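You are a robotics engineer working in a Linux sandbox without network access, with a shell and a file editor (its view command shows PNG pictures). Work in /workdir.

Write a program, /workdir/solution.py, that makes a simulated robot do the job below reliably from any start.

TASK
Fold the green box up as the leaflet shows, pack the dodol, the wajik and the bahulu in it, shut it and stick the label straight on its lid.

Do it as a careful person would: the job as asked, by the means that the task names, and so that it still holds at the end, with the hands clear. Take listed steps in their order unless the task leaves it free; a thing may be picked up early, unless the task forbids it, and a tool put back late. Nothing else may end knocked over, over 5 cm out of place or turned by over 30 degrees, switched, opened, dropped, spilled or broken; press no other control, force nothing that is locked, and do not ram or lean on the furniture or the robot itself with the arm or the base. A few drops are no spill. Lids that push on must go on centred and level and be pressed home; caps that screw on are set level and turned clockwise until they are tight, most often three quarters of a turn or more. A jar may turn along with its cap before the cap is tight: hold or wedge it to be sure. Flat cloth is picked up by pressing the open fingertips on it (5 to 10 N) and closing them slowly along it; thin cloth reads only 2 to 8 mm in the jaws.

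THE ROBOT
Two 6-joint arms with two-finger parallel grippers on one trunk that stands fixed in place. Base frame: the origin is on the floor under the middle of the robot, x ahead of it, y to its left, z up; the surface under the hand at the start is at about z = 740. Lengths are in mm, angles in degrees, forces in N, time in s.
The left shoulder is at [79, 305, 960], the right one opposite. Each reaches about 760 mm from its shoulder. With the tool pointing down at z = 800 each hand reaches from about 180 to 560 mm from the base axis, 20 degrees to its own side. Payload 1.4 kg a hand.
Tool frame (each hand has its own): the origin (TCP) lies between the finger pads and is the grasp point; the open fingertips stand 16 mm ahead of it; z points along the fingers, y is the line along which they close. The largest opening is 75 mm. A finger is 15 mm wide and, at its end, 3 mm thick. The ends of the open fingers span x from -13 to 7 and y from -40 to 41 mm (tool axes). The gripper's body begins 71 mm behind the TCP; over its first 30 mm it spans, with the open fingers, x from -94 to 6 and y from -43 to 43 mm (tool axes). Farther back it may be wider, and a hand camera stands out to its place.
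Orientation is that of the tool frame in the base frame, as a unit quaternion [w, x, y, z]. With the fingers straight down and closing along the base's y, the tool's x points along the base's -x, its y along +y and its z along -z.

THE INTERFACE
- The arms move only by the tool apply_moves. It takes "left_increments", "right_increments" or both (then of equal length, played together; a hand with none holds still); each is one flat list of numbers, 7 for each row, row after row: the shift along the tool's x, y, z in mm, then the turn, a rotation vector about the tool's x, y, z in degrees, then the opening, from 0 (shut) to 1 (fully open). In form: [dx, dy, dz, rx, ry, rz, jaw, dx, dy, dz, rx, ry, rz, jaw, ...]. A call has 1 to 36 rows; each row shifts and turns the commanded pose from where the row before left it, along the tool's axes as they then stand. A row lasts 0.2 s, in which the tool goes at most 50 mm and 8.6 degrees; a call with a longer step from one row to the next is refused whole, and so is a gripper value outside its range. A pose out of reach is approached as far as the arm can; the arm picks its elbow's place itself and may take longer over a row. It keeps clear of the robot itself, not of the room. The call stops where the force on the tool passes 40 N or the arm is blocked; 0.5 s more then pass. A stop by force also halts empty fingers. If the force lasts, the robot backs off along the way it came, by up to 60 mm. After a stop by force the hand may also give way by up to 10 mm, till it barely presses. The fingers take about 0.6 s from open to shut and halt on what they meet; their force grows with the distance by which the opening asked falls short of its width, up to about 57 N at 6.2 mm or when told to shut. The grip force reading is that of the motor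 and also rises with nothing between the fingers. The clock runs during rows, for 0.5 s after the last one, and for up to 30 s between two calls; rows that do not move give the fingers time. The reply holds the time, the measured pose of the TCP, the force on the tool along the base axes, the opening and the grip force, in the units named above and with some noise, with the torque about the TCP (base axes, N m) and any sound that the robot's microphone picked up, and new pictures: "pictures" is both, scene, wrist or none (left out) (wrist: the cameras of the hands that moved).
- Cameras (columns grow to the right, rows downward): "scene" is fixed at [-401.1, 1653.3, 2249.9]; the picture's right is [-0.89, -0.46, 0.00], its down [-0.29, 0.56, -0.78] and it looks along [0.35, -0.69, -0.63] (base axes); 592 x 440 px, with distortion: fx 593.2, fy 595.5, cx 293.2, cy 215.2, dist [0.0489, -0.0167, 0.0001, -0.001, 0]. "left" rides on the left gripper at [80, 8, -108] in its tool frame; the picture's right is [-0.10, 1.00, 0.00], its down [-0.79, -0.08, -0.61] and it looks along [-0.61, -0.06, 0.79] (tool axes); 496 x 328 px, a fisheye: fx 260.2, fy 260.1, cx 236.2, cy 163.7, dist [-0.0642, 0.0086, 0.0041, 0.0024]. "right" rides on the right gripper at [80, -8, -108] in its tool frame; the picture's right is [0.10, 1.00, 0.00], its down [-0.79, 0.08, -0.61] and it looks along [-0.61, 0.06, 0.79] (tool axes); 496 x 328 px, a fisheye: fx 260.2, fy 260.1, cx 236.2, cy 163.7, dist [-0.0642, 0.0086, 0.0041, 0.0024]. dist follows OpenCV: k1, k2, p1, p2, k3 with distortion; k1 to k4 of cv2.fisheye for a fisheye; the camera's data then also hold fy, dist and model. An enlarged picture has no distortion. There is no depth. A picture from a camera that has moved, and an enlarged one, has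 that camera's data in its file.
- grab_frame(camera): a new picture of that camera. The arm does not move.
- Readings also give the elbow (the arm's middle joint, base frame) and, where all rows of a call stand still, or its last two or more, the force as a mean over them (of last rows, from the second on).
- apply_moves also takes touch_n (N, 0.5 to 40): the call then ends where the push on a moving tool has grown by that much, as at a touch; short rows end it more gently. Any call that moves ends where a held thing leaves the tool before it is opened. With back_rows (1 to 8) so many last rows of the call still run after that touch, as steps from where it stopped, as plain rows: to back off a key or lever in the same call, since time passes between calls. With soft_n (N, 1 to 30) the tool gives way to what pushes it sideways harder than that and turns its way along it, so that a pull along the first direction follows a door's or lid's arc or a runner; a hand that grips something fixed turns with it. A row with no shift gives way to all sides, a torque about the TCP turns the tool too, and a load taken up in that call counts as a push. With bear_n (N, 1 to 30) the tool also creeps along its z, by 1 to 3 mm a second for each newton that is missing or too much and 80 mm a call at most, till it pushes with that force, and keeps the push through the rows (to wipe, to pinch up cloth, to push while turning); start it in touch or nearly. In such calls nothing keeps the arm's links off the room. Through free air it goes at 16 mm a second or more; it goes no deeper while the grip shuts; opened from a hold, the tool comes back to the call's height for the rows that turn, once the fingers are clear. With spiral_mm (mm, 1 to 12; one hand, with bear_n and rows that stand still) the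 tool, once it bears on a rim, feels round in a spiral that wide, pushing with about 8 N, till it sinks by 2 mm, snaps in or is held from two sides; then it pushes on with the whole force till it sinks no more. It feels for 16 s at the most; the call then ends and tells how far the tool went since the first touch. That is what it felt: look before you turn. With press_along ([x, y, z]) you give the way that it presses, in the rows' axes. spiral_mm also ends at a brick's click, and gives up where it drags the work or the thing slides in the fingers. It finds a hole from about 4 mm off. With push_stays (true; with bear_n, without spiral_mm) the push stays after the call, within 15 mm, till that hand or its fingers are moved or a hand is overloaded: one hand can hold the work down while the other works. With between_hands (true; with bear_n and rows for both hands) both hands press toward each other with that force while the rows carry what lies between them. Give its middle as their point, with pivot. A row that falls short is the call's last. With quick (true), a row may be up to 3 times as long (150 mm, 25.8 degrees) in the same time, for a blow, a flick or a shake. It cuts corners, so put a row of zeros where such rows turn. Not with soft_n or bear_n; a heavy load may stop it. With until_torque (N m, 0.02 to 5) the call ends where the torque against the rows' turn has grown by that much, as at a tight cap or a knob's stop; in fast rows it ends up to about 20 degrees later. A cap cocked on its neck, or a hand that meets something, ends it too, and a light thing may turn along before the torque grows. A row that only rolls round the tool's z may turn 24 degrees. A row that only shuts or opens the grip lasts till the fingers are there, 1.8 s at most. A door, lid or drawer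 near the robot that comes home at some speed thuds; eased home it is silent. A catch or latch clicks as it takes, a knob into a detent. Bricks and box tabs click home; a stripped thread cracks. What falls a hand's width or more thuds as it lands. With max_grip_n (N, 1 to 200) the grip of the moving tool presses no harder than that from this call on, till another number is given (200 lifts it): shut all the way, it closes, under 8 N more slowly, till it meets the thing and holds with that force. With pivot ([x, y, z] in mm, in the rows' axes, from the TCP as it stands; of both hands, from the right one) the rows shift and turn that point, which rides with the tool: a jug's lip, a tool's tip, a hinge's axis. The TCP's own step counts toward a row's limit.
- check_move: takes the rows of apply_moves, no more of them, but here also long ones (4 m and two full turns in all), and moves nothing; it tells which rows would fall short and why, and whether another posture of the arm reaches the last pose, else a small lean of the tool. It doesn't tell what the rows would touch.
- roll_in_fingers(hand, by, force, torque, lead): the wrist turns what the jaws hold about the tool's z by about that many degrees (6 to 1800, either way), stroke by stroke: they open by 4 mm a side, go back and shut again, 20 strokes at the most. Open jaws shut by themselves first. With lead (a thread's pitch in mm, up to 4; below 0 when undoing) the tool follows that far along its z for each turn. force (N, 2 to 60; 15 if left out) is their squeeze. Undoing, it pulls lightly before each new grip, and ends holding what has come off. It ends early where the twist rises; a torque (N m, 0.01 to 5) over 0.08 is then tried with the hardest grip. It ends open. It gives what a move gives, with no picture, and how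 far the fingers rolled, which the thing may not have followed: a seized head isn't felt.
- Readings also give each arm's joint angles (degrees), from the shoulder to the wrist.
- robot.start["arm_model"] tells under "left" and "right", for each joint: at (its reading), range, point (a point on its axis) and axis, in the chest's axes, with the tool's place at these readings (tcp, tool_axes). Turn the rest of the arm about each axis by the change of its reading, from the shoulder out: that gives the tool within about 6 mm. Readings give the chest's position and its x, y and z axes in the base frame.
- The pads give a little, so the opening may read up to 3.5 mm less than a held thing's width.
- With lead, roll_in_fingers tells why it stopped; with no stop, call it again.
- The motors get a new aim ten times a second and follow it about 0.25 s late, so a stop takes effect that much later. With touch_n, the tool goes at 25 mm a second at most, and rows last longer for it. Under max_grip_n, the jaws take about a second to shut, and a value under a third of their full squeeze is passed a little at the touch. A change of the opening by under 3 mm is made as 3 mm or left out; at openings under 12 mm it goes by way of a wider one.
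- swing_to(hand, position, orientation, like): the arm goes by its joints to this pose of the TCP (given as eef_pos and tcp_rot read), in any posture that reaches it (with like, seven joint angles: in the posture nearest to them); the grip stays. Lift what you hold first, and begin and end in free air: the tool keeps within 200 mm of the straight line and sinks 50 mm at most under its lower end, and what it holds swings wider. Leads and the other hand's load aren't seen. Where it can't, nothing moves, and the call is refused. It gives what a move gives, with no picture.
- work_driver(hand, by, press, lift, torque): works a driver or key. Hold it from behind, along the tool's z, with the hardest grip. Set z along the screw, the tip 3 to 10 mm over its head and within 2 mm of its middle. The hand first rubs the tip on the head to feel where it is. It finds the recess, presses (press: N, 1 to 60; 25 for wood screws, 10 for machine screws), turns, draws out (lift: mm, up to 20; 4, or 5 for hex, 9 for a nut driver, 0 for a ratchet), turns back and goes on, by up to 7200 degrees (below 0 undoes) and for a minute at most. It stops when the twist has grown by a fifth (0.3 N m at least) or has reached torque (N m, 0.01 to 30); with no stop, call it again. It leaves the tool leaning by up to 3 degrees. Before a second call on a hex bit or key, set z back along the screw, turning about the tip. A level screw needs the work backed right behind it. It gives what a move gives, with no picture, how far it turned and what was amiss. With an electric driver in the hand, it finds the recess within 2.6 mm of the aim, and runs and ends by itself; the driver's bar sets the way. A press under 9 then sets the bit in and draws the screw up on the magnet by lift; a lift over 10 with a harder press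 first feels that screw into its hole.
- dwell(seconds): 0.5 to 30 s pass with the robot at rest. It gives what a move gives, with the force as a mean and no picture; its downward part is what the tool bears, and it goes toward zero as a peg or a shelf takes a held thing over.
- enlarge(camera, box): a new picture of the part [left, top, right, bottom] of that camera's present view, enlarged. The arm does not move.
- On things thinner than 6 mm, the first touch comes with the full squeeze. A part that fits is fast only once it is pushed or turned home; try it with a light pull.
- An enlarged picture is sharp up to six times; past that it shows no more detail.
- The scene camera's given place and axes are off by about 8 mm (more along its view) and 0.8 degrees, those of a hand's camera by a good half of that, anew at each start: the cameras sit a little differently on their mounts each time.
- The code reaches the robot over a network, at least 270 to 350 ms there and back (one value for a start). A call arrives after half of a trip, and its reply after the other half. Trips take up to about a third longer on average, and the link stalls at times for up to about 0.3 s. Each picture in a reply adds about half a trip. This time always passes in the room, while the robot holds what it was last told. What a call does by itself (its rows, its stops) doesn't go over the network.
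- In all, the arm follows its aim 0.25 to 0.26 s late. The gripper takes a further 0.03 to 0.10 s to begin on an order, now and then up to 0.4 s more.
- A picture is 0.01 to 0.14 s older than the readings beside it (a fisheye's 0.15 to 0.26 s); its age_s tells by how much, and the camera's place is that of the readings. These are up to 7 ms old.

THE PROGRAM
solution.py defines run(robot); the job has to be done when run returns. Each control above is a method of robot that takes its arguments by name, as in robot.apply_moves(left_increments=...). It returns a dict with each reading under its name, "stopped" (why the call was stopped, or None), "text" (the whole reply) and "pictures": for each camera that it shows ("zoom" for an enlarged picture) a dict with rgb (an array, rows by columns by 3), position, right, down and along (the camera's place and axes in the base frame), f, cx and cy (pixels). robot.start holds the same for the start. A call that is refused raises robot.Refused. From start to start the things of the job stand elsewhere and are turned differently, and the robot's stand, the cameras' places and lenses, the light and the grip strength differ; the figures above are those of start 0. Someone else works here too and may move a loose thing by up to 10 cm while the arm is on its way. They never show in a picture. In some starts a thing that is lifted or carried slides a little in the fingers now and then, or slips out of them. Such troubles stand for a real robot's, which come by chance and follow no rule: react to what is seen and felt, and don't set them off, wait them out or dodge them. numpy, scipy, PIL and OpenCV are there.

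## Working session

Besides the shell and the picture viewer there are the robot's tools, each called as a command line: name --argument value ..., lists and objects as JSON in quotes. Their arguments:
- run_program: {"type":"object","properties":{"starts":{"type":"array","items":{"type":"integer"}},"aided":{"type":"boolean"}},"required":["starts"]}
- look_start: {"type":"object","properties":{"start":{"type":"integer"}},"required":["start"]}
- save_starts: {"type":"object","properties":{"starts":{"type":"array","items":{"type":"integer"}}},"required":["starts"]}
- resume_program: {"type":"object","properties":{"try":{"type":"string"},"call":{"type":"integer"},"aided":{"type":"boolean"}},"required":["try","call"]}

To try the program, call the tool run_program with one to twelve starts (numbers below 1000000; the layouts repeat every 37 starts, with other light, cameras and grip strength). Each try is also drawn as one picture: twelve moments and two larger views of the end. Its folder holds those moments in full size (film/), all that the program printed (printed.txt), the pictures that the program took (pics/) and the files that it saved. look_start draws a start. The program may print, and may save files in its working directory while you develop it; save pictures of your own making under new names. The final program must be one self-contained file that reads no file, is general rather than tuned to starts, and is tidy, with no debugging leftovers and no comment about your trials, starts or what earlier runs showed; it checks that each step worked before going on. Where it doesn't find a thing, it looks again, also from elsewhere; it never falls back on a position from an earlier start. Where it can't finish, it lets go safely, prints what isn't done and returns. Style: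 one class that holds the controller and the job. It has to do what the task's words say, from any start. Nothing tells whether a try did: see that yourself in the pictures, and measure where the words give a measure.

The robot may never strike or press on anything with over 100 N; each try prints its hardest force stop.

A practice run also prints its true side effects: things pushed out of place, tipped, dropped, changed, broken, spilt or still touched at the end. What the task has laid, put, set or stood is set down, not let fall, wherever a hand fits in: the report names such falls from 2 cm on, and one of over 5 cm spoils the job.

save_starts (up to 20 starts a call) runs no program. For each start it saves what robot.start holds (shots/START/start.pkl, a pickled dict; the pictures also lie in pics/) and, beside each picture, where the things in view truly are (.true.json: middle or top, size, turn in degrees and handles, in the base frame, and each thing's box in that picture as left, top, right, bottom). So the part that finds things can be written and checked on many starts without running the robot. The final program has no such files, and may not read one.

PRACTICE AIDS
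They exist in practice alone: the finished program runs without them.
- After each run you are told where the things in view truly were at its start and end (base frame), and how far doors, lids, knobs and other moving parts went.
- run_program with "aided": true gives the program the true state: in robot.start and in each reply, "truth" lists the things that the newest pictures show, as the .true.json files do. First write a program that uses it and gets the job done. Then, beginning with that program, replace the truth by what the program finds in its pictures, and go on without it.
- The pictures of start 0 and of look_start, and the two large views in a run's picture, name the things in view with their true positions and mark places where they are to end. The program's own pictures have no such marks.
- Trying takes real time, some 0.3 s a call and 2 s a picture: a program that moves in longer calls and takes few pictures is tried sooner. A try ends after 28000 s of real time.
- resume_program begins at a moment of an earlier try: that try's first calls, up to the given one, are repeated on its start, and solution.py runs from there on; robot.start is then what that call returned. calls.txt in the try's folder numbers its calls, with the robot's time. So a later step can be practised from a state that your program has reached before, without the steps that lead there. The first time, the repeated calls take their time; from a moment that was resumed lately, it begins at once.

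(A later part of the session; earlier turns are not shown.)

```bash
cd /workdir; cat src/30_plan.py
```

```text
    # ---------------------------------------------------------------- choosing how to do a step

    def step(self, title, run, costs, touch=(), held=False, **phases):
        """A step in the box frame. Its waypoints hold one pose for each of its variants."""
        last = dict(force=np.zeros(3), at=np.zeros(3), angles={})
        for way in sum(phases.values(), []):
            way.update({k: v for k, v in last.items() if way.get(k) is None})
            last = {k: way[k] for k in ("goal", "jaw", "force", "at", "angles")}
        ways = sum(phases.values(), [])
        ways = ways[:1] + [b for a, b in zip(ways, ways[1:]) if b["goal"] is not a["goal"] or b["jaw"] != a["jaw"]]
        s = SimpleNamespace(title=title, run=run, phases=phases, touch=touch, held=held, holders=None, variety=2 + 4 * held,
                            after={}, disturbs=(), mishaps=(), needs=(), spots=None, hold=HOLD, held_from=0, lag=None,
                            goals=np.stack([way["goal"] for way in ways], 1),
                            slabs=[self.slabs(way["angles"]) for way in ways],
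                            jaws=np.tile([float(way["jaw"]) for way in ways], (len(costs), 1)),
                            forces=np.array([way["force"] for way in ways], float),
                            at=np.stack([np.broadcast_to(way["at"], (len(costs), 3)) for way in ways], 1))
        s.gaps = {h: np.min([self.gap(self.hand_balls(h, s.goals[:, k], s.jaws[:, k]), slabs, touch)
                             for k, slabs in enumerate(s.slabs)], 0) + self.slack for h in HANDS}
        s.costs = {h: costs - np.minimum(s.gaps[h], 8) for h in HANDS}
        return s

    def holders(self, step):
        """The ways in which fingertips, shut or spread, can press the box to the table while a step is done."""
        if step.holders is None:
            spots = step.spots or [(x, y, 2 * HALF_CARD) for x in (-152, -120, -80, -45, -15, 15, 45, 80, 120, 152) for y in (-36, -16, 0, 16, 36)]
            grips = [(0, tilt, jaw) for tilt in (0, 14, -14, 27, -27) for jaw in (45, 70)] + [(0, 0, 0)]
            grips += [(tilt * sin(way), tilt * cos(way), 0) for tilt in (14, 27, 39) for way in range(0, 360, 45)]
            spot, roll, grip = choices(range(len(spots)), range(0, 360, 30), range(len(grips)))
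            places, tilts, jaws = np.array(spots)[spot], np.array(grips)[grip] * (1, 1, 0), np.array(grips)[grip, 2]
            at = np.c_[-6.3 * np.sign(tilts[:, 1].round()), 2.7 * np.sign(tilts[:, 0].round()), 0 * jaws]
            goals, on_top = placed(spin(Z, roll) @ spin(Y, 180) @ spin(tilts, -1.0), places, at), places[:, 2] > WALL
            span = abs(goals[:, :2, 1]) * jaws[:, None] / 2
            left, right = (86 if any(h + " outer" in slabs for slabs in step.slabs) else 155 for h in HANDS)
            good = ((places[:, :2] - span > (-left, -47)) & (places[:, :2] + span < (right, 47))).all(1)
            gaps = np.where(jaws == 0 if step.spots else good, 99.0, 0)
            slabs = {(name, slab[0].round().tobytes()): slab for s in step.slabs[::2] for name, slab in s.items()}
            for key in list(slabs)[::-1]:
                k = np.flatnonzero(gaps > 2)
                balls = self.hand_balls("left", shift(Z * 12 * on_top[k, None]) @ goals[k], jaws[k])
                gaps[k] = np.minimum(gaps[k], self.gap(balls, {key: slabs[key]}) + self.slack / 2)
            good = gaps > 2
            costs = norm(tilts) / 5 * (1 + 2 * on_top) + 4 * on_top + abs(places[:, 1]) / 14 - np.minimum(gaps, 8)
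            step.holders = SimpleNamespace(
                variety=8, touch=(), lag=None, goals=np.stack([shift(0, 0, 40) @ goals, goals], 1)[good],
                slabs=[step.slabs[0], slabs], jaws=np.c_[jaws, jaws][good], forces=np.array([0 * Z, -step.hold * Z]),
                at=np.stack([at, at], 1)[good], gaps=dict.fromkeys(HANDS, gaps[good]), costs=dict.fromkeys(HANDS, costs[good]))
        return step.holders

    def variants(self, step, h, place, margin, count, bias=None):
        """Some of the variants of a step that a hand can do with the box at a place, the best first."""
        index = np.flatnonzero(step.gaps[h] > 0)
        for keys in ([0], [len(step.forces) // 2, -1], slice(None)):
            if not len(index):
                return []
            q, spare = self.motor_angles(h, place @ step.goals[index][:, keys])
            good = (spare.min(1) > 2 + margin / 2) & (abs(np.diff(q, axis=1)).max((1, 2), initial=0) < 200)
            index, q, spare = index[good], q[good], spare[good].min(1)
        costs = step.costs[h][index] - np.minimum(spare, 10)
        ranks = costs + self.random.uniform(0, step.variety, len(costs))
        if bias is not None:
            ranks += bias[index]
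        order, found = np.argsort(ranks), []
        for part in np.split(order, range(count, len(order), count))[:4]:
            if len(found) >= count / 2 or not len(part):
                break
            push = self.torques(self.arms[h], q[part], step.forces @ place[:3, :3].T, step.at[index[part]])
            body = self.body(h, q[part], step.jaws[index[part]], push)
            room = self.room(body, step.touch).min(1)
            if step.lag:
                room = np.minimum(room, step.lag - self.lag(self.arms[h], q[part], push).max(1))
            arm = carry(inv(place), body[:, :, 1, len(self.hand):])
            for k, slabs in enumerate(step.slabs):
                for frame, low, high in slabs.values():
                    room = np.minimum(room, box_distance(carry(inv(frame), arm[:, k]), low, high).min(1) - 42)
            found += [SimpleNamespace(step=step, hand=h, index=index[v], body=body[i], holder=None,
                                      cost=costs[v] - min(room[i], 15)) for i, v in enumerate(part) if room[i] > margin]
        return sorted(found, key=lambda job: job.cost)

    def arrange(self, step, place, margin=0):
        """The best way to do a step with the box at a place, or None. One of the steps that it needs must be possible too."""
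        jobs, margin = [], margin + self.margins.get(step.title, 0)
        for h in HANDS:
            found = self.variants(step, h, place, margin, 12)[:12]
            if found and step.held:
                spots = self.holders(step).goals[:, 1]
                twists = np.array([abs(np.cross(step.goals[job.index, :, :3, 3] - spots[:, None, :3, 3], drag(step.forces))[..., 2]).max(1)
                                   for job in found])
                twists = np.maximum(twists - 3 * step.holders.jaws[:, 0] + 3 * abs(spots[:, 1, 3]) * (spots[:, 2, 3] < 20), 0)
                twists = twists / 25 + 199 * (twists > TWIST)
                middle = np.mean([job.body[:, 1, len(self.fingers):len(self.hand)] for job in found], (0, 1, 2))
                away = np.minimum(norm(carry(place @ spots, (-30, 0, -130)) - middle), 260)
                holders = [holder for bias in (twists.min(0) - away / 8, -away / 4)
                           for holder in self.variants(step.holders, OTHER[h], place, margin, 24, bias)[:24]]
                if not holders:
                    continue
                bodies = np.array([holder.body[1] for holder in holders])[:, None]
                for job, twist in zip(found, twists):
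                    gaps = self.apart(job.body[step.held_from::3], bodies).min(1)
                    costs = (np.array([holder.cost + twist[holder.index] for holder in holders])
                             - np.minimum(gaps, 15) + 199 * (gaps < margin))
                    job.holder, job.cost = holders[costs.argmin()], job.cost + costs.min()
                found = [job for job in found if job.cost < 110 and self.apart(job.body[step.held_from:, None], job.holder.body[:2]).min() > margin]
            jobs += found
        if jobs and step.needs and not any(self.arrange(later, place, margin + 3) for later in step.needs):
            return None
        whim = 5 * self.failures.get(step.title, 0)
        return min(jobs, key=lambda job: job.cost + self.random.uniform(0, whim), default=None)

    def prospects(self, step, places):
        """For many places of the box, the reach that the arms have to spare for a step at best."""
        best = np.full(len(places), -99.0)
        for h in HANDS:
            index = self.random.permutation(np.flatnonzero(step.gaps[h] > 0))[:30]
            k, v = choices(range(len(places)), index)
            spare, count = np.full(len(k), 99.0), len(step.forces)
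            for key in (count * 2 // 3, 0, count // 2, count - 1):
                if len(k):
                    goals = places[k] @ step.goals[v, key]
                    trunk = box_distance(carry(goals, self.hand[-8:, :3]), *PLATE).min(-1) - 45
                    spare = np.min([spare, self.motor_angles(h, goals)[1], trunk], 0)
                    k, v, spare = k[spare > 4], v[spare > 4], spare[spare > 4]
            np.maximum.at(best, k, spare)
        return np.minimum(best, np.max([self.prospects(later, places) for later in step.needs], 0)) if step.needs else best

    # ---------------------------------------------------------------- doing a step

    def approach(self, job):
        job.place, job.slip, job.holding = self.box, np.eye(4), False
        self.reach(job.hand, self.box @ job.step.goals[job.index, 0], job.step.jaws[job.index, 0], job.body)
        self.rehearse(job)

    def rehearse(self, job, **others):
        """Makes sure, before anything is touched, that the robot will let the hands go through with a step.

        The check is coarser than the move itself, so a step that has often been turned down is tried all the same.
        """
        title = job.step.title
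        fault = self.objection({job.hand: self.ways(job, sum(job.step.phases.values(), [])), **others})
        if fault and self.vetoes.count(title) < 4:
            self.vetoes.append(title)
            self.margins[title] = self.margins.get(title, 0) + 6
            raise Snag("the step would fall short: " + fault)

    def begin(self, job):
        """Brings a hand to its step, with a last look at the box from where it is done."""
        h, planned, angles = job.hand, self.box, dict(self.angles)
        self.approach(job)
        view = self.shoot(h)
        fit = self.look(h, view=view)
        job.place = self.eye(view) @ inv(fit.eye) if fit else self.box
        if (norm(carry(job.place, self.edges.points) - carry(planned, self.edges.points)).max() > 25
                or any(abs(self.angles[name] - angles[name]) > 10 for name in job.step.after)):
            raise Snag("the box is not as it was")
        self.touched = True

    def hold(self, job):
        """Presses the box to the table with the other hand, which may pinch a panel for that."""
        holder = job.holder
        holder.above, goal = self.box @ holder.step.goals[holder.index, :2]
        self.travel(holder.hand, holder.above, holder.step.jaws[holder.index, 0])
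        press = to(goal, force=-job.step.hold * Z, at=holder.step.at[holder.index, 1], rows=2)
        if not job.step.held_from:
            self.rehearse(job, **{holder.hand: press})
        ways = [goal, to(rows=2), to(jaw=0, rows=4)] if holder.step.touch else [shift(0, 0, 7) @ goal, dict(press, force=-3 * Z)]
        self.move({holder.hand: ways + [press]}, 15, max_grip_n=200)
        job.holding = True

    @staticmethod
    def ways(job, phase):
        """The waypoints, in the base frame, of a phase of a job, or of some others in the box frame."""
        return [dict(way, goal=job.place @ way["goal"][job.index] @ job.slip, force=job.place[:3, :3] @ way["force"],
                     at=np.broadcast_to(way["at"], (len(way["goal"]), 3))[job.index])
                for way in (job.step.phases[phase] if isinstance(phase, str) else phase)]

    def play(self, job, phase, **options):
        """Does one phase of a step, or some waypoints. The holder pushes back, and a pinching hand keeps the box from turning about it."""
        ways = self.ways(job, phase)
        plans = {job.hand: ways}
        if job.holding:
            spot = self.arms[job.holder.hand].goal[:3, 3]
            for way in ways if "pinch" in job.step.phases else ():
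                way["twist"] = 0.75 * np.cross(spot - way["goal"][:3, 3], way["force"])[2]
            plans[job.holder.hand] = [to(force=-job.step.hold * Z - drag(row[1][:3]) / 2)
                                      for row in self.expand(job.hand, ways, 14)]
        self.move(plans, 14, **options)

    def bend(self, job):
        """Plays the phases that bend creases, holding where told, and lets go."""
        for phase, seconds in job.step.holds.items():
            self.play(job, phase)
            if seconds:
                self.settle(job.hand, within=2.5)
                self.wait(seconds)
        self.play(job, "leave")
        self.end(job)

    def end(self, job):
        if job.holding:
            holder = job.holder
            self.move({holder.hand: [to(force=0 * Z, rows=2), to(jaw=holder.step.jaws[holder.index, 0], rows=2), holder.above]}, 20)

    def recover(self, snag):
        """Lets go after a step that went wrong and draws both hands back."""
        print("trying again:", snag)
        for h in sorted(HANDS, key=lambda h: -self.arms[h].goal[2, 3]):
            a, other = self.arms[h], self.stance(OTHER[h])
            with suppress(Snag):
                if not a.load:
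                    self.move({h: to(force=0 * Z, jaw=max(self.width(h), 30), rows=3)}, max_grip_n=200)
                    self.resync(h)
            free = min(self.gap(self.stance(h)[1], self.box_slabs()) - 25, a.goal[2, 3] - TABLE - 50, self.apart(self.stance(h), other) + 5)
            if a.load or free > 0:
                continue
            aside = unit((a.goal - self.arms[OTHER[h]].goal)[:3, 3] * (1, 1, 0))
            ways = np.array([a.goal @ shift(0, 0, -50), shift(0, 0, 45) @ a.goal @ shift(0, 0, -30), shift(0, 0, 60) @ a.goal,
                             *(shift(spin(Z, turn) @ aside * out + Z * up) @ a.goal
                               for out, up in ((25, 55), (50, 15)) for turn in (0, 45, -45, 90, -90))])
            q, spare = self.motor_angles(h, ways)
            body = self.body(h, q, a.jaw)
            spare = np.min([spare, self.apart(body, other), self.room(body), 0 * spare], 0)
            with suppress(Snag):
                self.move({h: ways[spare.argmax()]}, 12)
        self.touched = True

    # ---------------------------------------------------------------- moving the box

    def box_room(self, places):
        """What the box has to spare from each thing about it and from the table's edge, at these places.

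        Where it is hemmed in, it may go closer, and may push the sweets aside.
        """
        poses = np.array(list(self.folded().values()))[self.edges.panel]
        points = (poses[:, :3, :3] @ self.edges.points[..., None])[..., 0] + poses[:, :3, 3]
        points = points[np.unique((points / 24).round(), axis=0, return_index=True)[1]]
        points = points[norm(np.maximum(abs(points[:, :2] - (0, 40)) - (70, 60), 0)) > 0].astype(np.float32)
        gaps = [box_distance(carry((inv(frame) @ places).astype(np.float32), points), *np.float32([low, high])).min(-1) - 12
                + (2 * self.slack if name in SWEETS else min(self.slack / 2, 6))
                for name, (frame, low, high) in {**self.obstacles, "plate": (np.eye(4), *PLATE)}.items()]
        floor = carry(places, np.c_[self.panels["floor"].outline, np.zeros(4)])
        weight = carry(places, points.mean(0))[..., 0]
        edge = self.table_edge - self.slack / 2
        return np.stack([*gaps, floor[..., 0].min(-1) - edge - 5, weight - edge - 80], -1)

    def slide_map(self):
        """A grid of places for the box, how far it has to slide to each, and each one's predecessor on the way."""
        middle = np.array([0, 50 * cos(min(self.angles["back"], 90)), 0])
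        x, y, yaw = *carry(self.box, middle)[:2], heading(self.box)
        axes = (x + 20 * np.arange(-((x - 200) // 20), 1 + max(540 - x, 0) // 20),
                y + 20 * np.arange(-(max(y + 180, 0) // 20), 1 + max(180 - y, 0) // 20), yaw + 8.0 * np.arange(-16, 17))
        grid = np.stack(choices(*axes), -1)
        places, start = planar(*grid.T) @ shift(-middle), norm(grid - (x, y, yaw)).argmin()
        room = np.vstack([self.box_room(part) for part in np.array_split(places, 12)])
        free = np.flatnonzero((room >= np.minimum(room[start] - 2, 0)).all(1))
        room = room[free].min(1)
        i, j = cKDTree(grid[free] / (20, 20, 8)).query_pairs(1.8, output_type="ndarray").T
        lengths = norm((grid[free[i]] - grid[free[j]]) * (1, 1, 2)) * (1 + np.clip(12 - room[i], 0, 30) / 12)
        far, before = dijkstra(coo_matrix((lengths, (i, j)), (len(free),) * 2), False, np.searchsorted(free, start), True)
        return places[free], far + 3 * np.clip(15 - room, 0, 30), before

    def slide_job(self, grips, way):
        """The best of some grips with which a hand can take the box along a way, or along most of it."""
        jobs = []
        for job in grips:
            h = job.hand
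            q, spare = self.motor_angles(h, way @ job.step.goals[job.index, -2:, None])
            body = self.body(h, q[0], 40)
            jumps = abs(np.diff(q[0], axis=0, prepend=q[0, :1])).max(1)
            ends = np.cumprod((spare[0] > 3) & (jumps < 100) & (self.room(body) > 0)) * (spare[1] > 2)
            count = np.flatnonzero(ends).max(initial=0) + 1
            if count > 1:
                jobs.append(SimpleNamespace(**{**vars(job), "body": np.concatenate([job.body, body[:count]]), "way": way[:count]}))
                if count == len(way):
                    break
        return max(jobs, key=lambda job: len(job.way), default=None)

    def shift_for(self, steps):
        """A job that slides the box to where some of these steps can be done, or toward such a place."""
        grips = sorted((job for step in self.handles() for h in HANDS for job in self.variants(step, h, self.box, 0, 30)),
                       key=lambda job: job.cost)
        if not grips:
            return None
        places, far, before = self.slide_map()
        some = np.flatnonzero(np.isfinite(far) & (before >= 0))
        some = some[np.argsort(self.random.exponential(1, len(some)) * (far[some] + 100) ** 2)[:260]]
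        if not len(some):
            return None
        spare = np.array([self.prospects(step, places[some]) for step in steps])
        aims = np.array([next(iter(step.after), step.title) for step in steps])
        worth = sum(np.where(spare[aims == aim].max(0) > 4, 120 + 4 * np.minimum(spare[aims == aim].max(0), 20), 0) for aim in set(aims))
        jobs, tries = [], 0
        for k in np.argsort(far[some] - worth):
            hopeful = [step for step, margin in zip(steps, spare[:, k]) if margin > 4]
            tries += len(hopeful)
            if any(self.arrange(step, places[some[k]], max(5 - self.slack / 4, 1)) for step in hopeful):
                path = [some[k]]
                while before[path[0]] >= 0:
                    path.insert(0, before[path[0]])
                job = self.slide_job(grips, places[path])
                if job and len(job.way) == len(path):
                    return job
                jobs += [(len(path) - 1.3 * len(job.way), job)] if job else []
            if len(jobs) > 5 or tries > 150:
                break
        return min(jobs, key=lambda pair: pair[0])[1] if jobs else None

    def slide(self, job):
        self.begin(job)
        self.pinch(job)
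        grip = job.step.phases["pinch"][-1]["goal"][job.index] @ job.slip
        self.move({job.hand: [to(place @ grip, force=-1.5 * Z) for place in job.way[1:]] + [to(rows=2)]}, 16)
        job.place = job.way[-1]
        self.box_places.append(np.r_[job.place[:2, 3], heading(job.place)])
        self.adjust()
        self.play(job, "leave")
```

```bash
cd /workdir; sed -n 1,260p src/40_fold.py
```

```text
    # ---------------------------------------------------------------- folding

    @staticmethod
    def set_by(rest, angle, seconds=0):
        """Where a crease rests after it has been held at an angle."""
        slack = YIELD * np.exp(-seconds / CREEP)
        return min(rest, SET_SHARE * (angle + slack)) if angle < -slack else max(rest, SET_SHARE * (angle - slack))

    def moment(self, name, angle, rest=None):
        """The moment (N mm) that holds a crease at an angle."""
        return (LID_CREASE if name == "lid" else CREASE) * self.panels[name].length * (angle - self.set_by(self.angles[name] if rest is None else rest, angle))

    def flap_angle(self, name):
        return self.angles[name] + (self.angles[name.replace("inner", "top")] if "inner" in name else 0)

    @staticmethod
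    def flap_at(name, angle):
        """The crease angles that turn a flap. An inner wall turns about two creases."""
        top = angle ** 3 / 180 ** 2 / 2
        return {name: angle - top, name.replace("inner", "top"): top} if "inner" in name else {name: angle}

    def ears(self, name):
        return [child for child, panel in self.panels.items() if panel.parent == name and "ear" in child]

    def kin(self, name):
        """The panels that fingers may touch when they take a flap."""
        return [name, self.panels[name].parent, *(ear for ear in self.ears(name) if self.angles[ear] < 20)]

    def lever_step(self, name, top):
        """One finger presses on a flat flap's crease, the other takes its edge, and the hand tips it up."""
        panel, (length, spots) = self.panels[name], FLAPS[name]
        spot, flip, lean = choices(spots, (1, -1), (0, 8, -8))
        crease, x = panel.hinge + panel.axis * spot[:, None] + Z * HALF_CARD, panel.axis * flip[:, None]
        turns = aimed(-Z * cos(lean[:, None]) + x * sin(lean[:, None]), x)
        outward = np.sign(turns[:, :, 1] @ panel.way)
        rest = max(self.flap_angle(name), 0)
        depth = length * sin(rest)

        def on(angle, along, up=0, jaw=None, share=1.0, **more):
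            heel = along * (np.exp(1j * np.radians(angle)) if along > 0 else 1)
            span = length * np.exp(1j * np.radians(angle)) - heel
            jaw = jaw or np.sqrt(abs(span) ** 2 - depth ** 2)
            tilt = np.degrees(np.angle(span) - np.arcsin(depth / abs(span))) - 3
            at = np.c_[-6.3 * np.sign(lean), -outward * jaw / 2, 0 * lean]
            goal = placed(spin(panel.axis, tilt) @ turns, crease + panel.way * heel.real + Z * (heel.imag + up), at)
            return to(goal, jaw=jaw, at=at * (1, share, 1), angles={name: angle}, **more)

        start, share = length * cos(rest) + 6.5 - OPEN, self.random.uniform(0.5, 0.75)
        lift = [on(rest + top * t, min(start + 2.5, -3) * (1 - t)) for t in np.linspace(0, 1, 7)[1:]]
        step = self.step(
            "lever " + name, self.lever, abs(lean) / 1.5, self.kin(name),
            above=[on(rest, start, 50, OPEN)], near=[on(rest, start, 9, OPEN)],
            press=[on(rest, start, 0, OPEN, 0.2, force=-3 * Z, rows=2), to(rows=2),
                   on(rest, start, 0, OPEN, share, force=-LEVER_PRESS * Z, rows=2), on(rest, start + 2.5, share=share, rows=4)],
            lift=lift, leave=[on(rest + top, -6, 0, OPEN, force=0 * Z, rows=2), on(rest + top / 2, -8, 8, OPEN), on(rest + 8, start, 60, OPEN)])
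        step.phases["lift"] = [dict(way, jaw=0) for way in [dict(step.phases["press"][-1], rows=2), *lift]]
        step.seconds = 8
        step.after, step.disturbs = {name: self.set_by(rest, rest + top, step.seconds)}, self.ears(name)
        return step

    def lever(self, job):
        self.begin(job)
        self.play(job, "near")
        self.settle(job.hand)
        self.play(job, "press", max_grip_n=200)
        self.play(job, "lift", max_grip_n=self.random.uniform(9, 12.5))
        self.wait(job.step.seconds)
        self.play(job, "leave", max_grip_n=200)

    def pinch_ways(self, name, spots, leans, angle=90.0, depth=30.0, held=False):
        """Waypoints that close a hand on a raised flap and stand it at an angle; the grip on it; the costs."""
        panel, rest = self.panels[name], self.flap_angle(name)
        length = FLAPS[name][0]
        spot, flip, lean = choices(spots, (1, -1), leans)
        x = panel.axis * flip[:, None]
        turns = aimed(-panel.way * cos(lean[:, None]) + x * sin(lean[:, None]), x)
        outward = -np.sign(turns[:, 2, 1])
        frame = self.folded(self.flap_at(name, angle))[name]

        def at_edge(a, deep, jaw, clear=0, **more):
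            edge = carry(self.folded(self.flap_at(name, a))[name], panel.hinge + panel.way * length + panel.axis * spot[:, None])
            at = np.c_[-6.3 * np.sign(lean), outward * (jaw / 2 - clear), 0 * lean]
            goal = placed(frame[:3, :3] @ turns, edge - frame[:3, :3] @ panel.way * deep, at)
            low = 2 - goal[:, 2, 3] + abs(goal[:, 2, 1]) * jaw / 2 + abs(goal[:, 2, 0]) * 6.3
            return to(goal @ shift(np.outer(np.maximum(low, 0) / goal[:, 2, 2].clip(max=-0.3), Z)), jaw=jaw,
                      angles=self.flap_at(name, a), **more)

        if 0 < rest < angle - 22:
            depth = min(depth, length * sin(rest))
            stages = np.linspace(rest, angle, 2 + int((angle - rest) / 11))
            spans = depth / np.tan(np.radians(stages + 90 - angle))
            wide = min(spans[0] + 28, OPEN)
            ways = [at_edge(rest, deep, wide, 12) for deep in (-22, depth)]
            ways += [at_edge(a, depth, np.clip(span + 4, 14, wide - 8), -1.5, force=-PINCH_PRESS * Z, rows=2) for a, span in zip(stages, spans)]
        else:
            slant = depth * np.tan(np.radians(np.clip(rest - angle, -45, 55)))
            ways = [at_edge(rest, deep, 36 + abs(slant), 18 + max(slant, 0)) for deep in (-22, depth)]
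        ways += [to(rows=2), at_edge(angle, depth, 0, rows=3), to(force=-PINCH_PRESS * Z * (not held), rows=2)]
        return ways, inv(frame) @ ways[-2]["goal"], abs(lean) / 5 + abs(angle - 90) / 8

    def pinch(self, job):
        h, thick = job.hand, 5 + 8 * ("outer" in job.step.title)
        self.play(job, "pinch", max_grip_n=200)
        for _ in range(2):
            if self.width(h) > thick:
                self.await_jaws(h)
            if self.width(h) > thick:
                self.move({h: to(jaw=self.width(h) + 8, rows=3)})
                self.settle(h, times=1)
                self.move({h: to(jaw=0, rows=5)})
        if not 0.8 < self.width(h) < thick + 3:
            raise Snag("the flap is not in the fingers")
        planned = self.arms[job.hand].goal
        off = self.where(job.hand)[:3, 3] - planned[:3, 3]
        job.place, job.slip = shift(off * (1, 1, 0)) @ job.place, shift(planned[2, :3] * off[2])

    def letting_go(self, name, grip, angles):
        frame = self.folded(angles)[name]
        along = frame[:3, :3] @ self.panels[name].way
        return [to(frame @ grip, jaw=0, angles=angles, force=0 * Z), to(jaw=34, rows=2), to(shift(along * 55) @ frame @ grip)]

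    def fold_step(self, name, peak, seconds, angle):
        """A hand pinches a raised flap and bends it over, against the table."""
        ways, grip, costs = self.pinch_ways(name, FLAPS[name][1], (0, 15, -15, 30, -30, 42, -42), angle)
        rest = self.set_by(self.flap_angle(name), peak - 15 * ("inner" in name), seconds)

        def at(a):
            angles = self.flap_at(name, a)
            frame = self.folded(angles)[name]
            moment = self.moment(name, angles[name]) * (a > rest)
            hinge = carry(inv(grip), self.panels[name].hinge + self.panels[name].axis * (grip[:, :3, 3] @ self.panels[name].axis)[:, None, None])
            lever = (inv(frame @ grip)[:, :3, :3] @ self.panels[name].way) * -moment / PINCH_PRESS
            return to(frame @ grip, jaw=0, angles=angles, force=-PINCH_PRESS * Z, at=hinge[:, 0] + lever)

        loose = max(min(angle, rest + 35), rest)
        step = self.step(
            f"fold {name} from {angle} to {peak}", self.fold, costs, self.kin(name), above=ways[:1], pinch=ways[1:],
            over=[at(a) for a in np.linspace(angle, peak, 2 + int((peak - angle) / 14))[1:]],
            back=[at(a) for a in np.linspace(peak, loose, 2 + int((peak - loose) / 20))[1:]],
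            leave=self.letting_go(name, grip, self.flap_at(name, loose)))
        step.seconds, step.after = seconds, self.flap_at(name, rest)
        step.disturbs = self.ears(name)
        return step

    def fold(self, job):
        self.begin(job)
        self.pinch(job)
        self.play(job, "over")
        if job.step.seconds:
            self.settle(job.hand, times=1, within=4)
            self.wait(job.step.seconds)
        self.play(job, "back")
        self.play(job, "leave")

    def handles(self):
        """Grips on the standing flaps, by which the box can be slid."""
        steps, flat = [], self.angles["back"] < 70
        for name, cost in (("front", 0), *((h + " inner", 12 * flat) for h in HANDS), ("tuck", 24)):
            rest = self.flap_angle(name)
            if rest < 13 or (name != "front" and 20 < self.angles["back"] < 66 and self.slack < 16):
                continue
            if self.folded()[self.panels[name].line[-2 - ("inner" in name)]][2, 2] < cos(12):
                continue
            extras = {56: 0, 64: 0, 76: 20, 88: 30} if rest < 30 or cost else {90: 0, 70: 0} if rest < 70 else {90: 0}
            for angle, extra in extras.items():
                ways, grip, costs = self.pinch_ways(name, FLAPS[name][1], (0, 17, -17, 32, -32), angle)
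                steps.append(self.step("slide by " + name, self.slide, costs + cost + extra + 14 * (rest < 30), self.kin(name),
                                       above=ways[:1], pinch=ways[1:], leave=self.letting_go(name, grip, self.flap_at(name, angle))))
                steps[-1].after = self.flap_at(name, self.set_by(rest, angle, 6))
                if 32 < self.angles["back"] < 66:
                    steps[-1].after["back"] = min(self.angles["back"], 45)
                steps[-1].disturbs = ["back"] if 32 < self.angles["back"] < 86 else []
        return steps + [self.wall_handle(side) for side in HANDS if self.flap_angle(side + " inner") > 170]

    def wall_handle(self, side, press=PINCH_PRESS):
        y, flip, lean = choices((0, -14, -28), (1, -1), (0, 17, -17, 32, -32))
        x = Y * flip[:, None]
        goals = pose(aimed(-Z * cos(lean[:, None]) + x * sin(lean[:, None]), x), np.c_[0 * y - 95 * SIDE[side], y, 0 * y + 42])
        return self.step(f"slide by {side} outer", self.slide, abs(lean) / 5 + abs(y) / 12, self.side_wall(side),
                         above=[to(shift(0, 0, 48) @ goals, jaw=36)],
                         pinch=[to(goals, force=-press * Z * (press > PINCH_PRESS)), to(rows=2), to(jaw=0, rows=3), to(force=-press * Z, rows=2)],
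                         leave=[to(force=0 * Z), to(jaw=34, rows=2), to(shift(0, 0, 55) @ goals)])

    def steadied(self, step, side):
        """Has the other hand hold the box by the far side wall during a step, if that wall stands."""
        if self.flap_angle(OTHER[side] + " inner") > 165:
            step.holders, step.hold = self.wall_handle(OTHER[side], PINCH_HOLD), PINCH_HOLD
        return step

    def side_wall(self, side):
        return [name for name in self.panels if side in name and "wing" not in name]

    def against(self, name, angles, turns, points):
        """Poses in which shut fingers lie against the outer face of a panel, and how far they had to give way."""
        panel, frame = self.panels[name], self.folded(angles)[name]
        goals = pose(turns, carry(frame, points))
        balls, radii = carry(inv(frame) @ goals, self.fingers[:, :3]), self.fingers[:, 3]
        inside = (balls[..., :2] @ panel.normals.T < panel.limits + radii[:, None]).all(-1)
        depth = np.where(inside, balls[..., 2] + radii, 0).max(-1)
        goals = shift(-frame[:3, 2] * depth[:, None]) @ goals
        goals[:, 2, 3] = np.maximum(goals[:, 2, 3], 8)
        return goals, depth

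    def push_step(self, name, peak, seconds):
        """Shut fingers push a standing flap over, while the other hand holds the box."""
        panel, rest = self.panels[name], self.angles[name]
        if "ear" in name:
            radius, spots = 40, (82 * np.sign(panel.outline[0, 1]) * panel.axis[1],)
        else:
            radius, spots = FLAPS[name][0] - 16, FLAPS[name][1]
        turns, tilts = uprights((14, 28, 40, 50))
        k, spot, follow = choices(range(len(turns)), spots, (0, 0.4, 0.8) if "ear" in name else (0,))
        axis = self.folded()[name][:3, :3] @ panel.axis
        points = (panel.hinge + panel.way * radius + panel.axis * spot[:, None]) * (1, 1, 0)
        after = self.set_by(rest, peak, seconds)
        depths = []

        def at(a, clear=0, up=0, share=None):
            along = (panel.parent == "back" and share is None and not clear) * (90 - self.angles["back"] if name == "lid" else 6 * cos(a))
            angles = {name: a, "back": self.angles["back"] + along}
            goals, depth = self.against(name, angles, spin(axis, follow * (a - peak)) @ turns[k], points)
            normal = self.folded(angles)[name][:3, 2]
            depths.append(depth)
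            force = self.moment(name, a) if share is None else self.moment(name, peak) * share
            return to(shift(-unit(normal * (1, 1, 0.01)) * clear) @ goals @ shift(0, 0, -up), jaw=0, angles=angles, force=normal * force / radius)

        start, angles = [at(rest, 18, 55), at(rest, 14)], np.linspace(rest, peak, 10)
        over = [at(a) for a in angles]
        step = self.step(
            "push " + name, self.push, tilts[k] / 5 + np.max(depths, 0) / 3, (name,), True, above=start[:1],
            over=start[1:] + over,
            leave=[at(after + (peak - after) * t, share=t) for t in (0.66, 0.33, 0)] + [at(after - 4, 8, share=0), at(after - 4, 8, 65, 0)])
        step.holds, step.after = dict(over=seconds), {name: after}
        step.disturbs = [panel.parent, name.split()[0] + " wing"] if "ear" in name else ()
        return step

    def back_step(self, meet):
        """Shut fingers push the back wall over from behind. Until they meet it at an angle, the hand brushes the lid along."""
        panel, rest, peak = self.panels["back"], self.angles["back"], 144
        turns, tilts = uprights((14, 26, 38))
        k, spot = choices(range(len(turns)), (0, 32, -32, 60, -60, 80, -80))
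        points = panel.hinge * Y + 48 * Y + X * spot[:, None]
        after, meet = self.set_by(rest, peak, WALL_TIME), max(meet, rest)

        def at(a, share):
            angles = {"back": a, "lid": max(self.angles["lid"], 4) + max(a - 115, 0) / 6}
            force = self.folded(angles)["back"][:3, 2] * self.moment("back", peak) * share / 30
            return to(self.against("back", angles, turns[k], points)[0], jaw=0, angles=angles, force=force)

        first = at(meet, 0)["goal"]
        balls, radii = self.hand_balls("left", first, 0), self.radii[:len(self.hand)]
        behind = np.minimum(balls[..., 2] / np.tan(np.radians(rest - 3)), 168 * cos(rest - 3) + 58 * max(cos(rest - 3 + self.angles["tuck"]), 0))
        clear = shift(np.outer((FLOOR_Y + behind + (radii + 14) / sin(rest) - balls[..., 1]).max(1), Y)) @ first
        above = to(shift(0, 45 * cos(rest), 45) @ clear, jaw=0, force=0 * Z)
        step = self.step(
            "push back", self.push, tilts[k] / 8 + abs(spot) / 30, ("back", "lid"), True, above=[above],
            over=[to(clear)] + [at(a, (a - 55) / (peak - 55)) for a in np.linspace(meet, peak, 5)],
            leave=[at(a, (a - after) / (peak - after)) for a in np.linspace(peak, meet, 3)[1:]]
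            + [to(clear, force=0 * Z, angles={}), dict(above, angles={})])
```

```bash
cd /workdir; sed -n 260,500p src/40_fold.py
```

```text
            + [to(clear, force=0 * Z, angles={}), dict(above, angles={})])
        step.holds, step.after, step.disturbs = dict(over=WALL_TIME), {"back": after}, ["lid", *self.ears("back")]
        step.hold = 18.0
        for slabs in step.slabs:
            slabs.update({name: (frame, low - 11 * X, high + 11 * X) for name, (frame, low, high) in slabs.items() if "wing" in name})
        return step

    def push(self, job):
        self.begin(job)
        self.hold(job)
        self.bend(job)

    def linked(self, name, grip, angles, rests, press=0.0):
        """A waypoint for a hand that holds a panel and bends the parallel creases that lead to it."""
        frames, axis = self.folded(angles), self.panels[name].axis
        rests.update({k: self.set_by(rest, angles[k]) for k, rest in rests.items()})
        hinges = np.array([carry(frames[k], self.panels[k].hinge) for k in rests])
        moments = np.array([self.moment(k, angles[k], rest) for k, rest in rests.items()])
        levers, goal = np.cross(axis, hinges[-1] - hinges), frames[name] @ grip
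        force = np.linalg.solve(levers.T @ levers + 150 * np.eye(3), levers.T @ (moments - moments[-1]) - 150 * press * Z)
        point = hinges[-1] + np.cross(force, axis) * moments[-1] / max(force @ force, 4) + axis * (goal[:, :3, 3] @ axis)[:, None]
        return to(goal, jaw=0, angles=angles, force=force, at=carry(inv(goal), point[:, None])[:, 0])

    def lift_step(self, slope, peak, last):
        """A hand takes the tuck and draws lid and back wall up by it, like one taut strut."""
        back, lid = self.angles["back"], self.angles["lid"]
        slope = max(slope, back + lid + self.angles["tuck"] - 10)
        ways, grip, costs = self.pinch_ways("tuck", (0, 28, -28, 52, -52), (0, 14, -14, 28, -28, 40, -40), slope - back - lid, 34, True)

        def at(a, pull):
            angles = {"back": a, "lid": lid + (a - back) / 11 * (pull > 1)}
            angles["tuck"] = np.interp(a, (back, back + 45, peak), (slope, slope + 14, last)) - a - angles["lid"]
            force = (0, pull * min(a / 60, 1), self.moment("back", a) / 200 * (pull > 1) + 0.2)
            return to(self.folded(angles)["tuck"] @ grip, jaw=0, angles=angles, force=self.folded(angles)["lid"][:3, :3] @ force)

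        rest = self.set_by(back, peak)
        leave = [at(a, 1) for a in np.linspace(peak, rest + 8, 4)[1:]]
        step = self.step("lift the lid", self.bend_by_pinch, costs, ("tuck",), True, above=ways[:1], pinch=ways[1:],
                         over=[at(a, 2.5) for a in np.linspace(back, peak, 10)[1:]],
                         leave=leave + self.letting_go("tuck", grip, leave[-1]["angles"]))
        step.holds, step.after, step.disturbs = dict(over=0), {"back": rest - 12}, ["lid", "tuck", *self.ears("back")]
        return step

    def bend_by_pinch(self, job):
        self.begin(job)
        self.hold(job)
        self.pinch(job)
        self.bend(job)

    def raise_step(self, side, slope):
        """A hand pinches an inner wall and stands its outer wall up."""
        name, outer = side + " inner", side + " outer"
        ways, grip, costs = self.pinch_ways(name, (0, 22, -22), (0, 15, -15, 28, -28, 40, -40))
        fold = self.flap_angle(name)

        def at(a, top):
            return {outer: a, **self.flap_at(name, top - a)}

        rests = {k: self.angles[k] for k in (outer, name)}
        over = [self.linked(name, grip, at(92 * t, 90 + (slope - 90) * t), rests, PINCH_PRESS) for t in np.linspace(0, 1, 8)[1:]]
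        rest = self.set_by(0, 92, 4)
        step = self.step(
            "raise " + side, self.bend_by_pinch, costs + (120 - slope) / 3, (name,), True, above=ways[:1], pinch=ways[1:],
            over=over, leave=self.letting_go(name, grip, at(rest + 4, min(rest + fold, slope))))
        step.holds, step.after = dict(over=4), {outer: rest}
        return self.steadied(step, side)

    def roll_step(self, side, lag=None):
        """One finger rolls the inner wall in and the other backs the outer wall. The hand leans along
        the wall so far that its palm then bears on the wall's top and presses the tabs home."""
        name, outer = side + " inner", side + " outer"
        panel, fold, start = self.panels[name], self.flap_angle(name), self.angles[outer]
        lean, tilt = choices((44, 48, 52), (25, 15) if fold < 85 else (32, 26))
        turns = aimed(-Z * cos(lean[:, None]) + Y * sin(lean[:, None]), -Y)
        spot = Y * (RIDGE_SPOT - turns @ PALM * Y)

        def at(a, bent, radius, jaw, share, push=0, clear=0, up=0, finger=name, **more):
            angles = {outer: a, **self.flap_at(name, bent)}
            frame = self.folded(angles)[finger]
            point = carry(frame, self.panels[finger].hinge * X + panel.way * radius + spot)
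            tip = np.array([6.3, SIDE[side] * (jaw / 2 if finger == outer else -jaw / 2 - 2.7 * (a + bent < 170)), 0])
            goal = placed(spin(panel.axis, -tilt * share) @ turns, point + panel.way * clear + Z * up, tip)
            return to(goal, jaw=jaw, angles=angles, at=tip, force=frame[:3, 2] * push, **more)

        def palm(up, jaw, down=0, **more):
            goal = placed(turns, panel.way * 95 + RIDGE_SPOT * Y + Z * (WALL + 5 + up), PALM)
            return to(goal, jaw=jaw, angles={outer: 90, **self.flap_at(name, 180), "front": 90}, at=PALM,
                      force=0.3 * Y * max(down - 10, 0) - Z * down, **more)

        if fold < 85:
            above = at(start, fold, 31, 66, 1, clear=14, up=45)
            over = [at(start, fold, 31, 66, 1, clear=14), at((start + 84) / 2, fold + 6, 32, 66, 1, 0.6),
                    at(85, max(fold + 12, 58), 35, 66, 1, 1), at(89, max(fold + 16, 74), 39, 66, 1, 1.5), at(90, 92, 43, 62, 1, 1.5)]
        else:
            above = at(start, fold, 49, OPEN, 1, clear=22, up=45, finger=outer)
            over = [at(a, fold, 49, OPEN, 1, push, clear, finger=outer) for a, push, clear in ((start, 0, 22), (start, 1, 0), (72, 1, 0), (88, 1, 0))]
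        down = [at(90, bent, radius, jaw, share, push, rows=3)
                for bent, radius, jaw, share, push in ((106, 46, 54, 1, 1.5), (120, 50, 50, 0.5, 2), (135, 54, 45, 0.2, 3), (144, 57, 41, 0, 4))
                if bent > min(fold, 110)]
        step = self.step(
            "roll " + side, self.roll, (lean - 44) / 2 + (tilt.max() - tilt) / 3, self.side_wall(side), True,
            above=[above], over=over, down=down + [to(rows=2)],
            squeeze=[at(90, 154, 54, 31, 0, 3, rows=2), at(90, 165, 50, 20, 0, 3, rows=2), palm(5, 0, 2, rows=5)],
            press=[palm(2, LOOSE, 2, rows=4), palm(0, LOOSE, 8, rows=2), palm(0, LOOSE, RIDGE_PRESS, rows=4)],
            leave=[palm(0, LOOSE, rows=4), palm(4, 30, rows=2), palm(80, 30)])
        step.palm, step.lag, step.disturbs = palm, lag, ["front", "back", side + " front ear", side + " back ear"]
        step.home = {outer: 90, side + " top": 80, name: 100, **dict.fromkeys(step.disturbs[2:], 90)}
        step.after, *step.mishaps = ({outer: a, side + " top": top, name: bent}
                                     for a, top, bent in ((51, 35, 72), (51, 10, 68), (85, 45, 87), (90, 81, 99)))
        return self.steadied(step, side)

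    def roll(self, job):
        h, palm = job.hand, job.step.palm
        self.begin(job)
        self.hold(job)
        self.clicks = 0
        for phase in ("over", "down", "squeeze"):
            self.play(job, phase, max_grip_n=200)
        for _ in range(6):
            if self.width(h) > 9.5:
                wider = max(self.width(h) + 7, 18)
                self.play(job, [palm(0, wider, 3, rows=3), palm(0, wider, 11, rows=3), palm(0, 0, 8, rows=6)])
        if 7 < self.width(h) < 14:
            self.press_tabs(job)
        if self.clicks:
            self.angles.update(job.step.home, front=89.5, back=89)
            fixed = [*job.step.home, *["front", "back"] * any(side + " outer" not in self.unsure for side in HANDS)]
            self.unsure = {name: doubt for name, doubt in self.unsure.items() if name not in fixed}
            job.step.after = job.step.mishaps = {}
        self.play(job, "leave")
        self.end(job)

    def press_tabs(self, job):
        """Presses the wall's top down till the tabs stand on the floor and its crease has set. The fingers then close just
        so far that the tabs are over their slots, since a squeeze would bind them, and the palm presses till they click."""
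        h, palm, share = job.hand, job.step.palm, 1.0

        def press(jaw, *waits):
            nonlocal share
            for seconds in waits:
                with suppress(Snag):
                    seconds or self.clicks or self.play(job, [palm(0, jaw, SHOVE * share, lag=SHOVE_LAG * share)], quick=True)
                for _ in range(3 * bool(seconds and not self.clicks)):
                    with suppress(Snag):
                        self.play(job, [palm(0, jaw, RIDGE_PRESS * share, lag=LONGEST_LAG * share, rows=4)])
                        self.wait(seconds)
                        break
                    share = max(share - 0.08, 0.76)

        for attempt in range(9):
            jaw, light = SNUG + (0, -0.3, 0.3)[attempt % 3], (13, 9, 16)[attempt % 3]
            self.play(job, [palm(0, LOOSE, 6, rows=5)])
            press(LOOSE, *((10, 0, 6, 0, 6) if attempt % 4 == 0 else (3,)))
            self.clicks or self.play(job, [palm(0, LOOSE, light, rows=4), palm(0, jaw, light, rows=10)])
            if self.reply[h + "_gripper_force"] < 12 and self.width(h) < SNUG + 0.8:
                press(jaw, 6, 0, 5, 0, 3)
            if self.clicks or (attempt > 3 and self.width(h) > LOOSE + 2):
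                return

    def flap_steps(self, name, enough, peak=0, seconds=0):
        """The steps, each with its rank, that bring a flap nearer to standing."""
        angle = self.flap_angle(name)
        if angle > enough:
            return []
        if angle < 13:
            return [(rank, self.lever_step, name, top) for rank, top in ((2, 48), (4, 38), (12, 28))]
        if angle < 38:
            return [(rank, self.fold_step, name, top, seconds * (top == peak), start)
                    for rank, start, top in ((0, 56, peak), (0.5, 56, 95), (2, 66, peak), (2.5, 66, 100), (9, 84, 95))]
        return [(0, self.fold_step, name, peak, seconds, start) for start in (90, 72)] + [(1, self.push_step, name, peak, seconds)]

    def side_steps(self, side):
        """The steps, each with its rank, that bring a side wall on once its ears are in."""
        if self.angles[side + " outer"] > 40:
            return [(0, self.roll_step, side, LONGEST_LAG + 8), (10, self.roll_step, side)] * int(self.flap_angle(side + " inner") < 170)
        return self.flap_steps(side + " inner", 35, 112) or [(0, self.raise_step, side, slope) for slope in (120, 100)]

    def folding_steps(self):
        """The steps that can come next, each with its rank. There are none once the tray stands."""
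        a, steps = self.angles, []
        flat = [side for side in HANDS if a[side + " outer"] < 20]
        if a["back"] < 13:
            steps = [step for name in ("left inner", "right inner", "tuck") for step in self.flap_steps(name, 13)]
            steps += self.flap_steps("front", 78, 142, WALL_TIME)
        if len(flat) == 2:
            if not steps and a["back"] < 32:
                steps = [(0, self.lift_step, 56, 120, 116), (1, self.lift_step, 56, 113, 104), (3, self.lift_step, 64, 113, 104)]
            if not steps and a["back"] < 74 and max(a[ear] for ear in self.ears("back")) < 25:
                steps = [(0, self.back_step, 104), (3, self.back_step, 117)]
            if not steps and max(a[ear] for ear in self.ears("front")) < 25:
                steps = self.flap_steps("front", 76, 142, WALL_TIME)
        ears = [[f"{side} {end} ear" for end in ("back", "front") if a[f"{side} {end} ear"] < 57] for side in flat]
        steps = steps or [(rank, self.push_step, names[0], peak, 10) for names in ears if names for rank, peak in ((0, 126), (1, 112))]
        begun = [side for side in HANDS if 35 < self.flap_angle(side + " inner") < 170 and side not in flat]
        if not steps and begun and a["back"] < 72 and a["lid"] < 8 and self.failures.get("push lid", 0) < 2:
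            steps = [(0, self.push_step, "lid", 30, 6)] + [(10, *step[1:]) for step in self.side_steps(begun[0])]
        steps = steps or [step for side in begun or HANDS for step in self.side_steps(side)]
        return [(rank, make(*args)) for rank, make, *args in steps]

    def advance(self, steps, move=False):
        """Does the best of some steps that can be done. Where there is no good one, or if told to, it moves the box.

        Tells whether a step ran to its end.
        """
        ranked = sorted(((rank + 3 * self.failures.get(step.title, 0), step) for rank, step in steps), key=lambda s: s[0])

        def first(steps):
            return next(filter(None, (self.arrange(step, self.box) for step in steps if not move)), None)

        safe = self.box_room(self.box[None])[0, -2:].min() > -20
        job = (safe and first(step for rank, step in ranked if rank < 10) or self.shift_for([step for rank, step in steps if rank < 10])
               or first(step for rank, step in ranked))
        if not job:
            self.slack, self.margins = min(self.slack + 4, 32), {title: margin // 2 for title, margin in self.margins.items()}
            raise Snag("no step can be done with the box where it is")
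        before, ended = dict(self.angles), not hasattr(job, "way")
        try:
            job.step.run(job)
        except Snag as snag:
            self.recover(snag)
            ended = False
            if re.search("out of reach|no free way", str(snag)):
                self.margins[job.step.title] = self.margins.get(job.step.title, 0) + 6
        self.inspect(job.hand, job.step.after, job.step.disturbs, job.step.mishaps)
        if hasattr(job, "way"):
            self.failures = {}
        elif all(abs(self.angles[name] - before[name]) < 3 for name in job.step.after):
            self.failures[job.step.title] = self.failures.get(job.step.title, 0) + 1
        if not hasattr(job, "way"):
            self.slack = 0
        return ended

    def fold_tray(self):
        steps = self.folding_steps()
        if steps:
            self.advance(steps)
        return not steps
```

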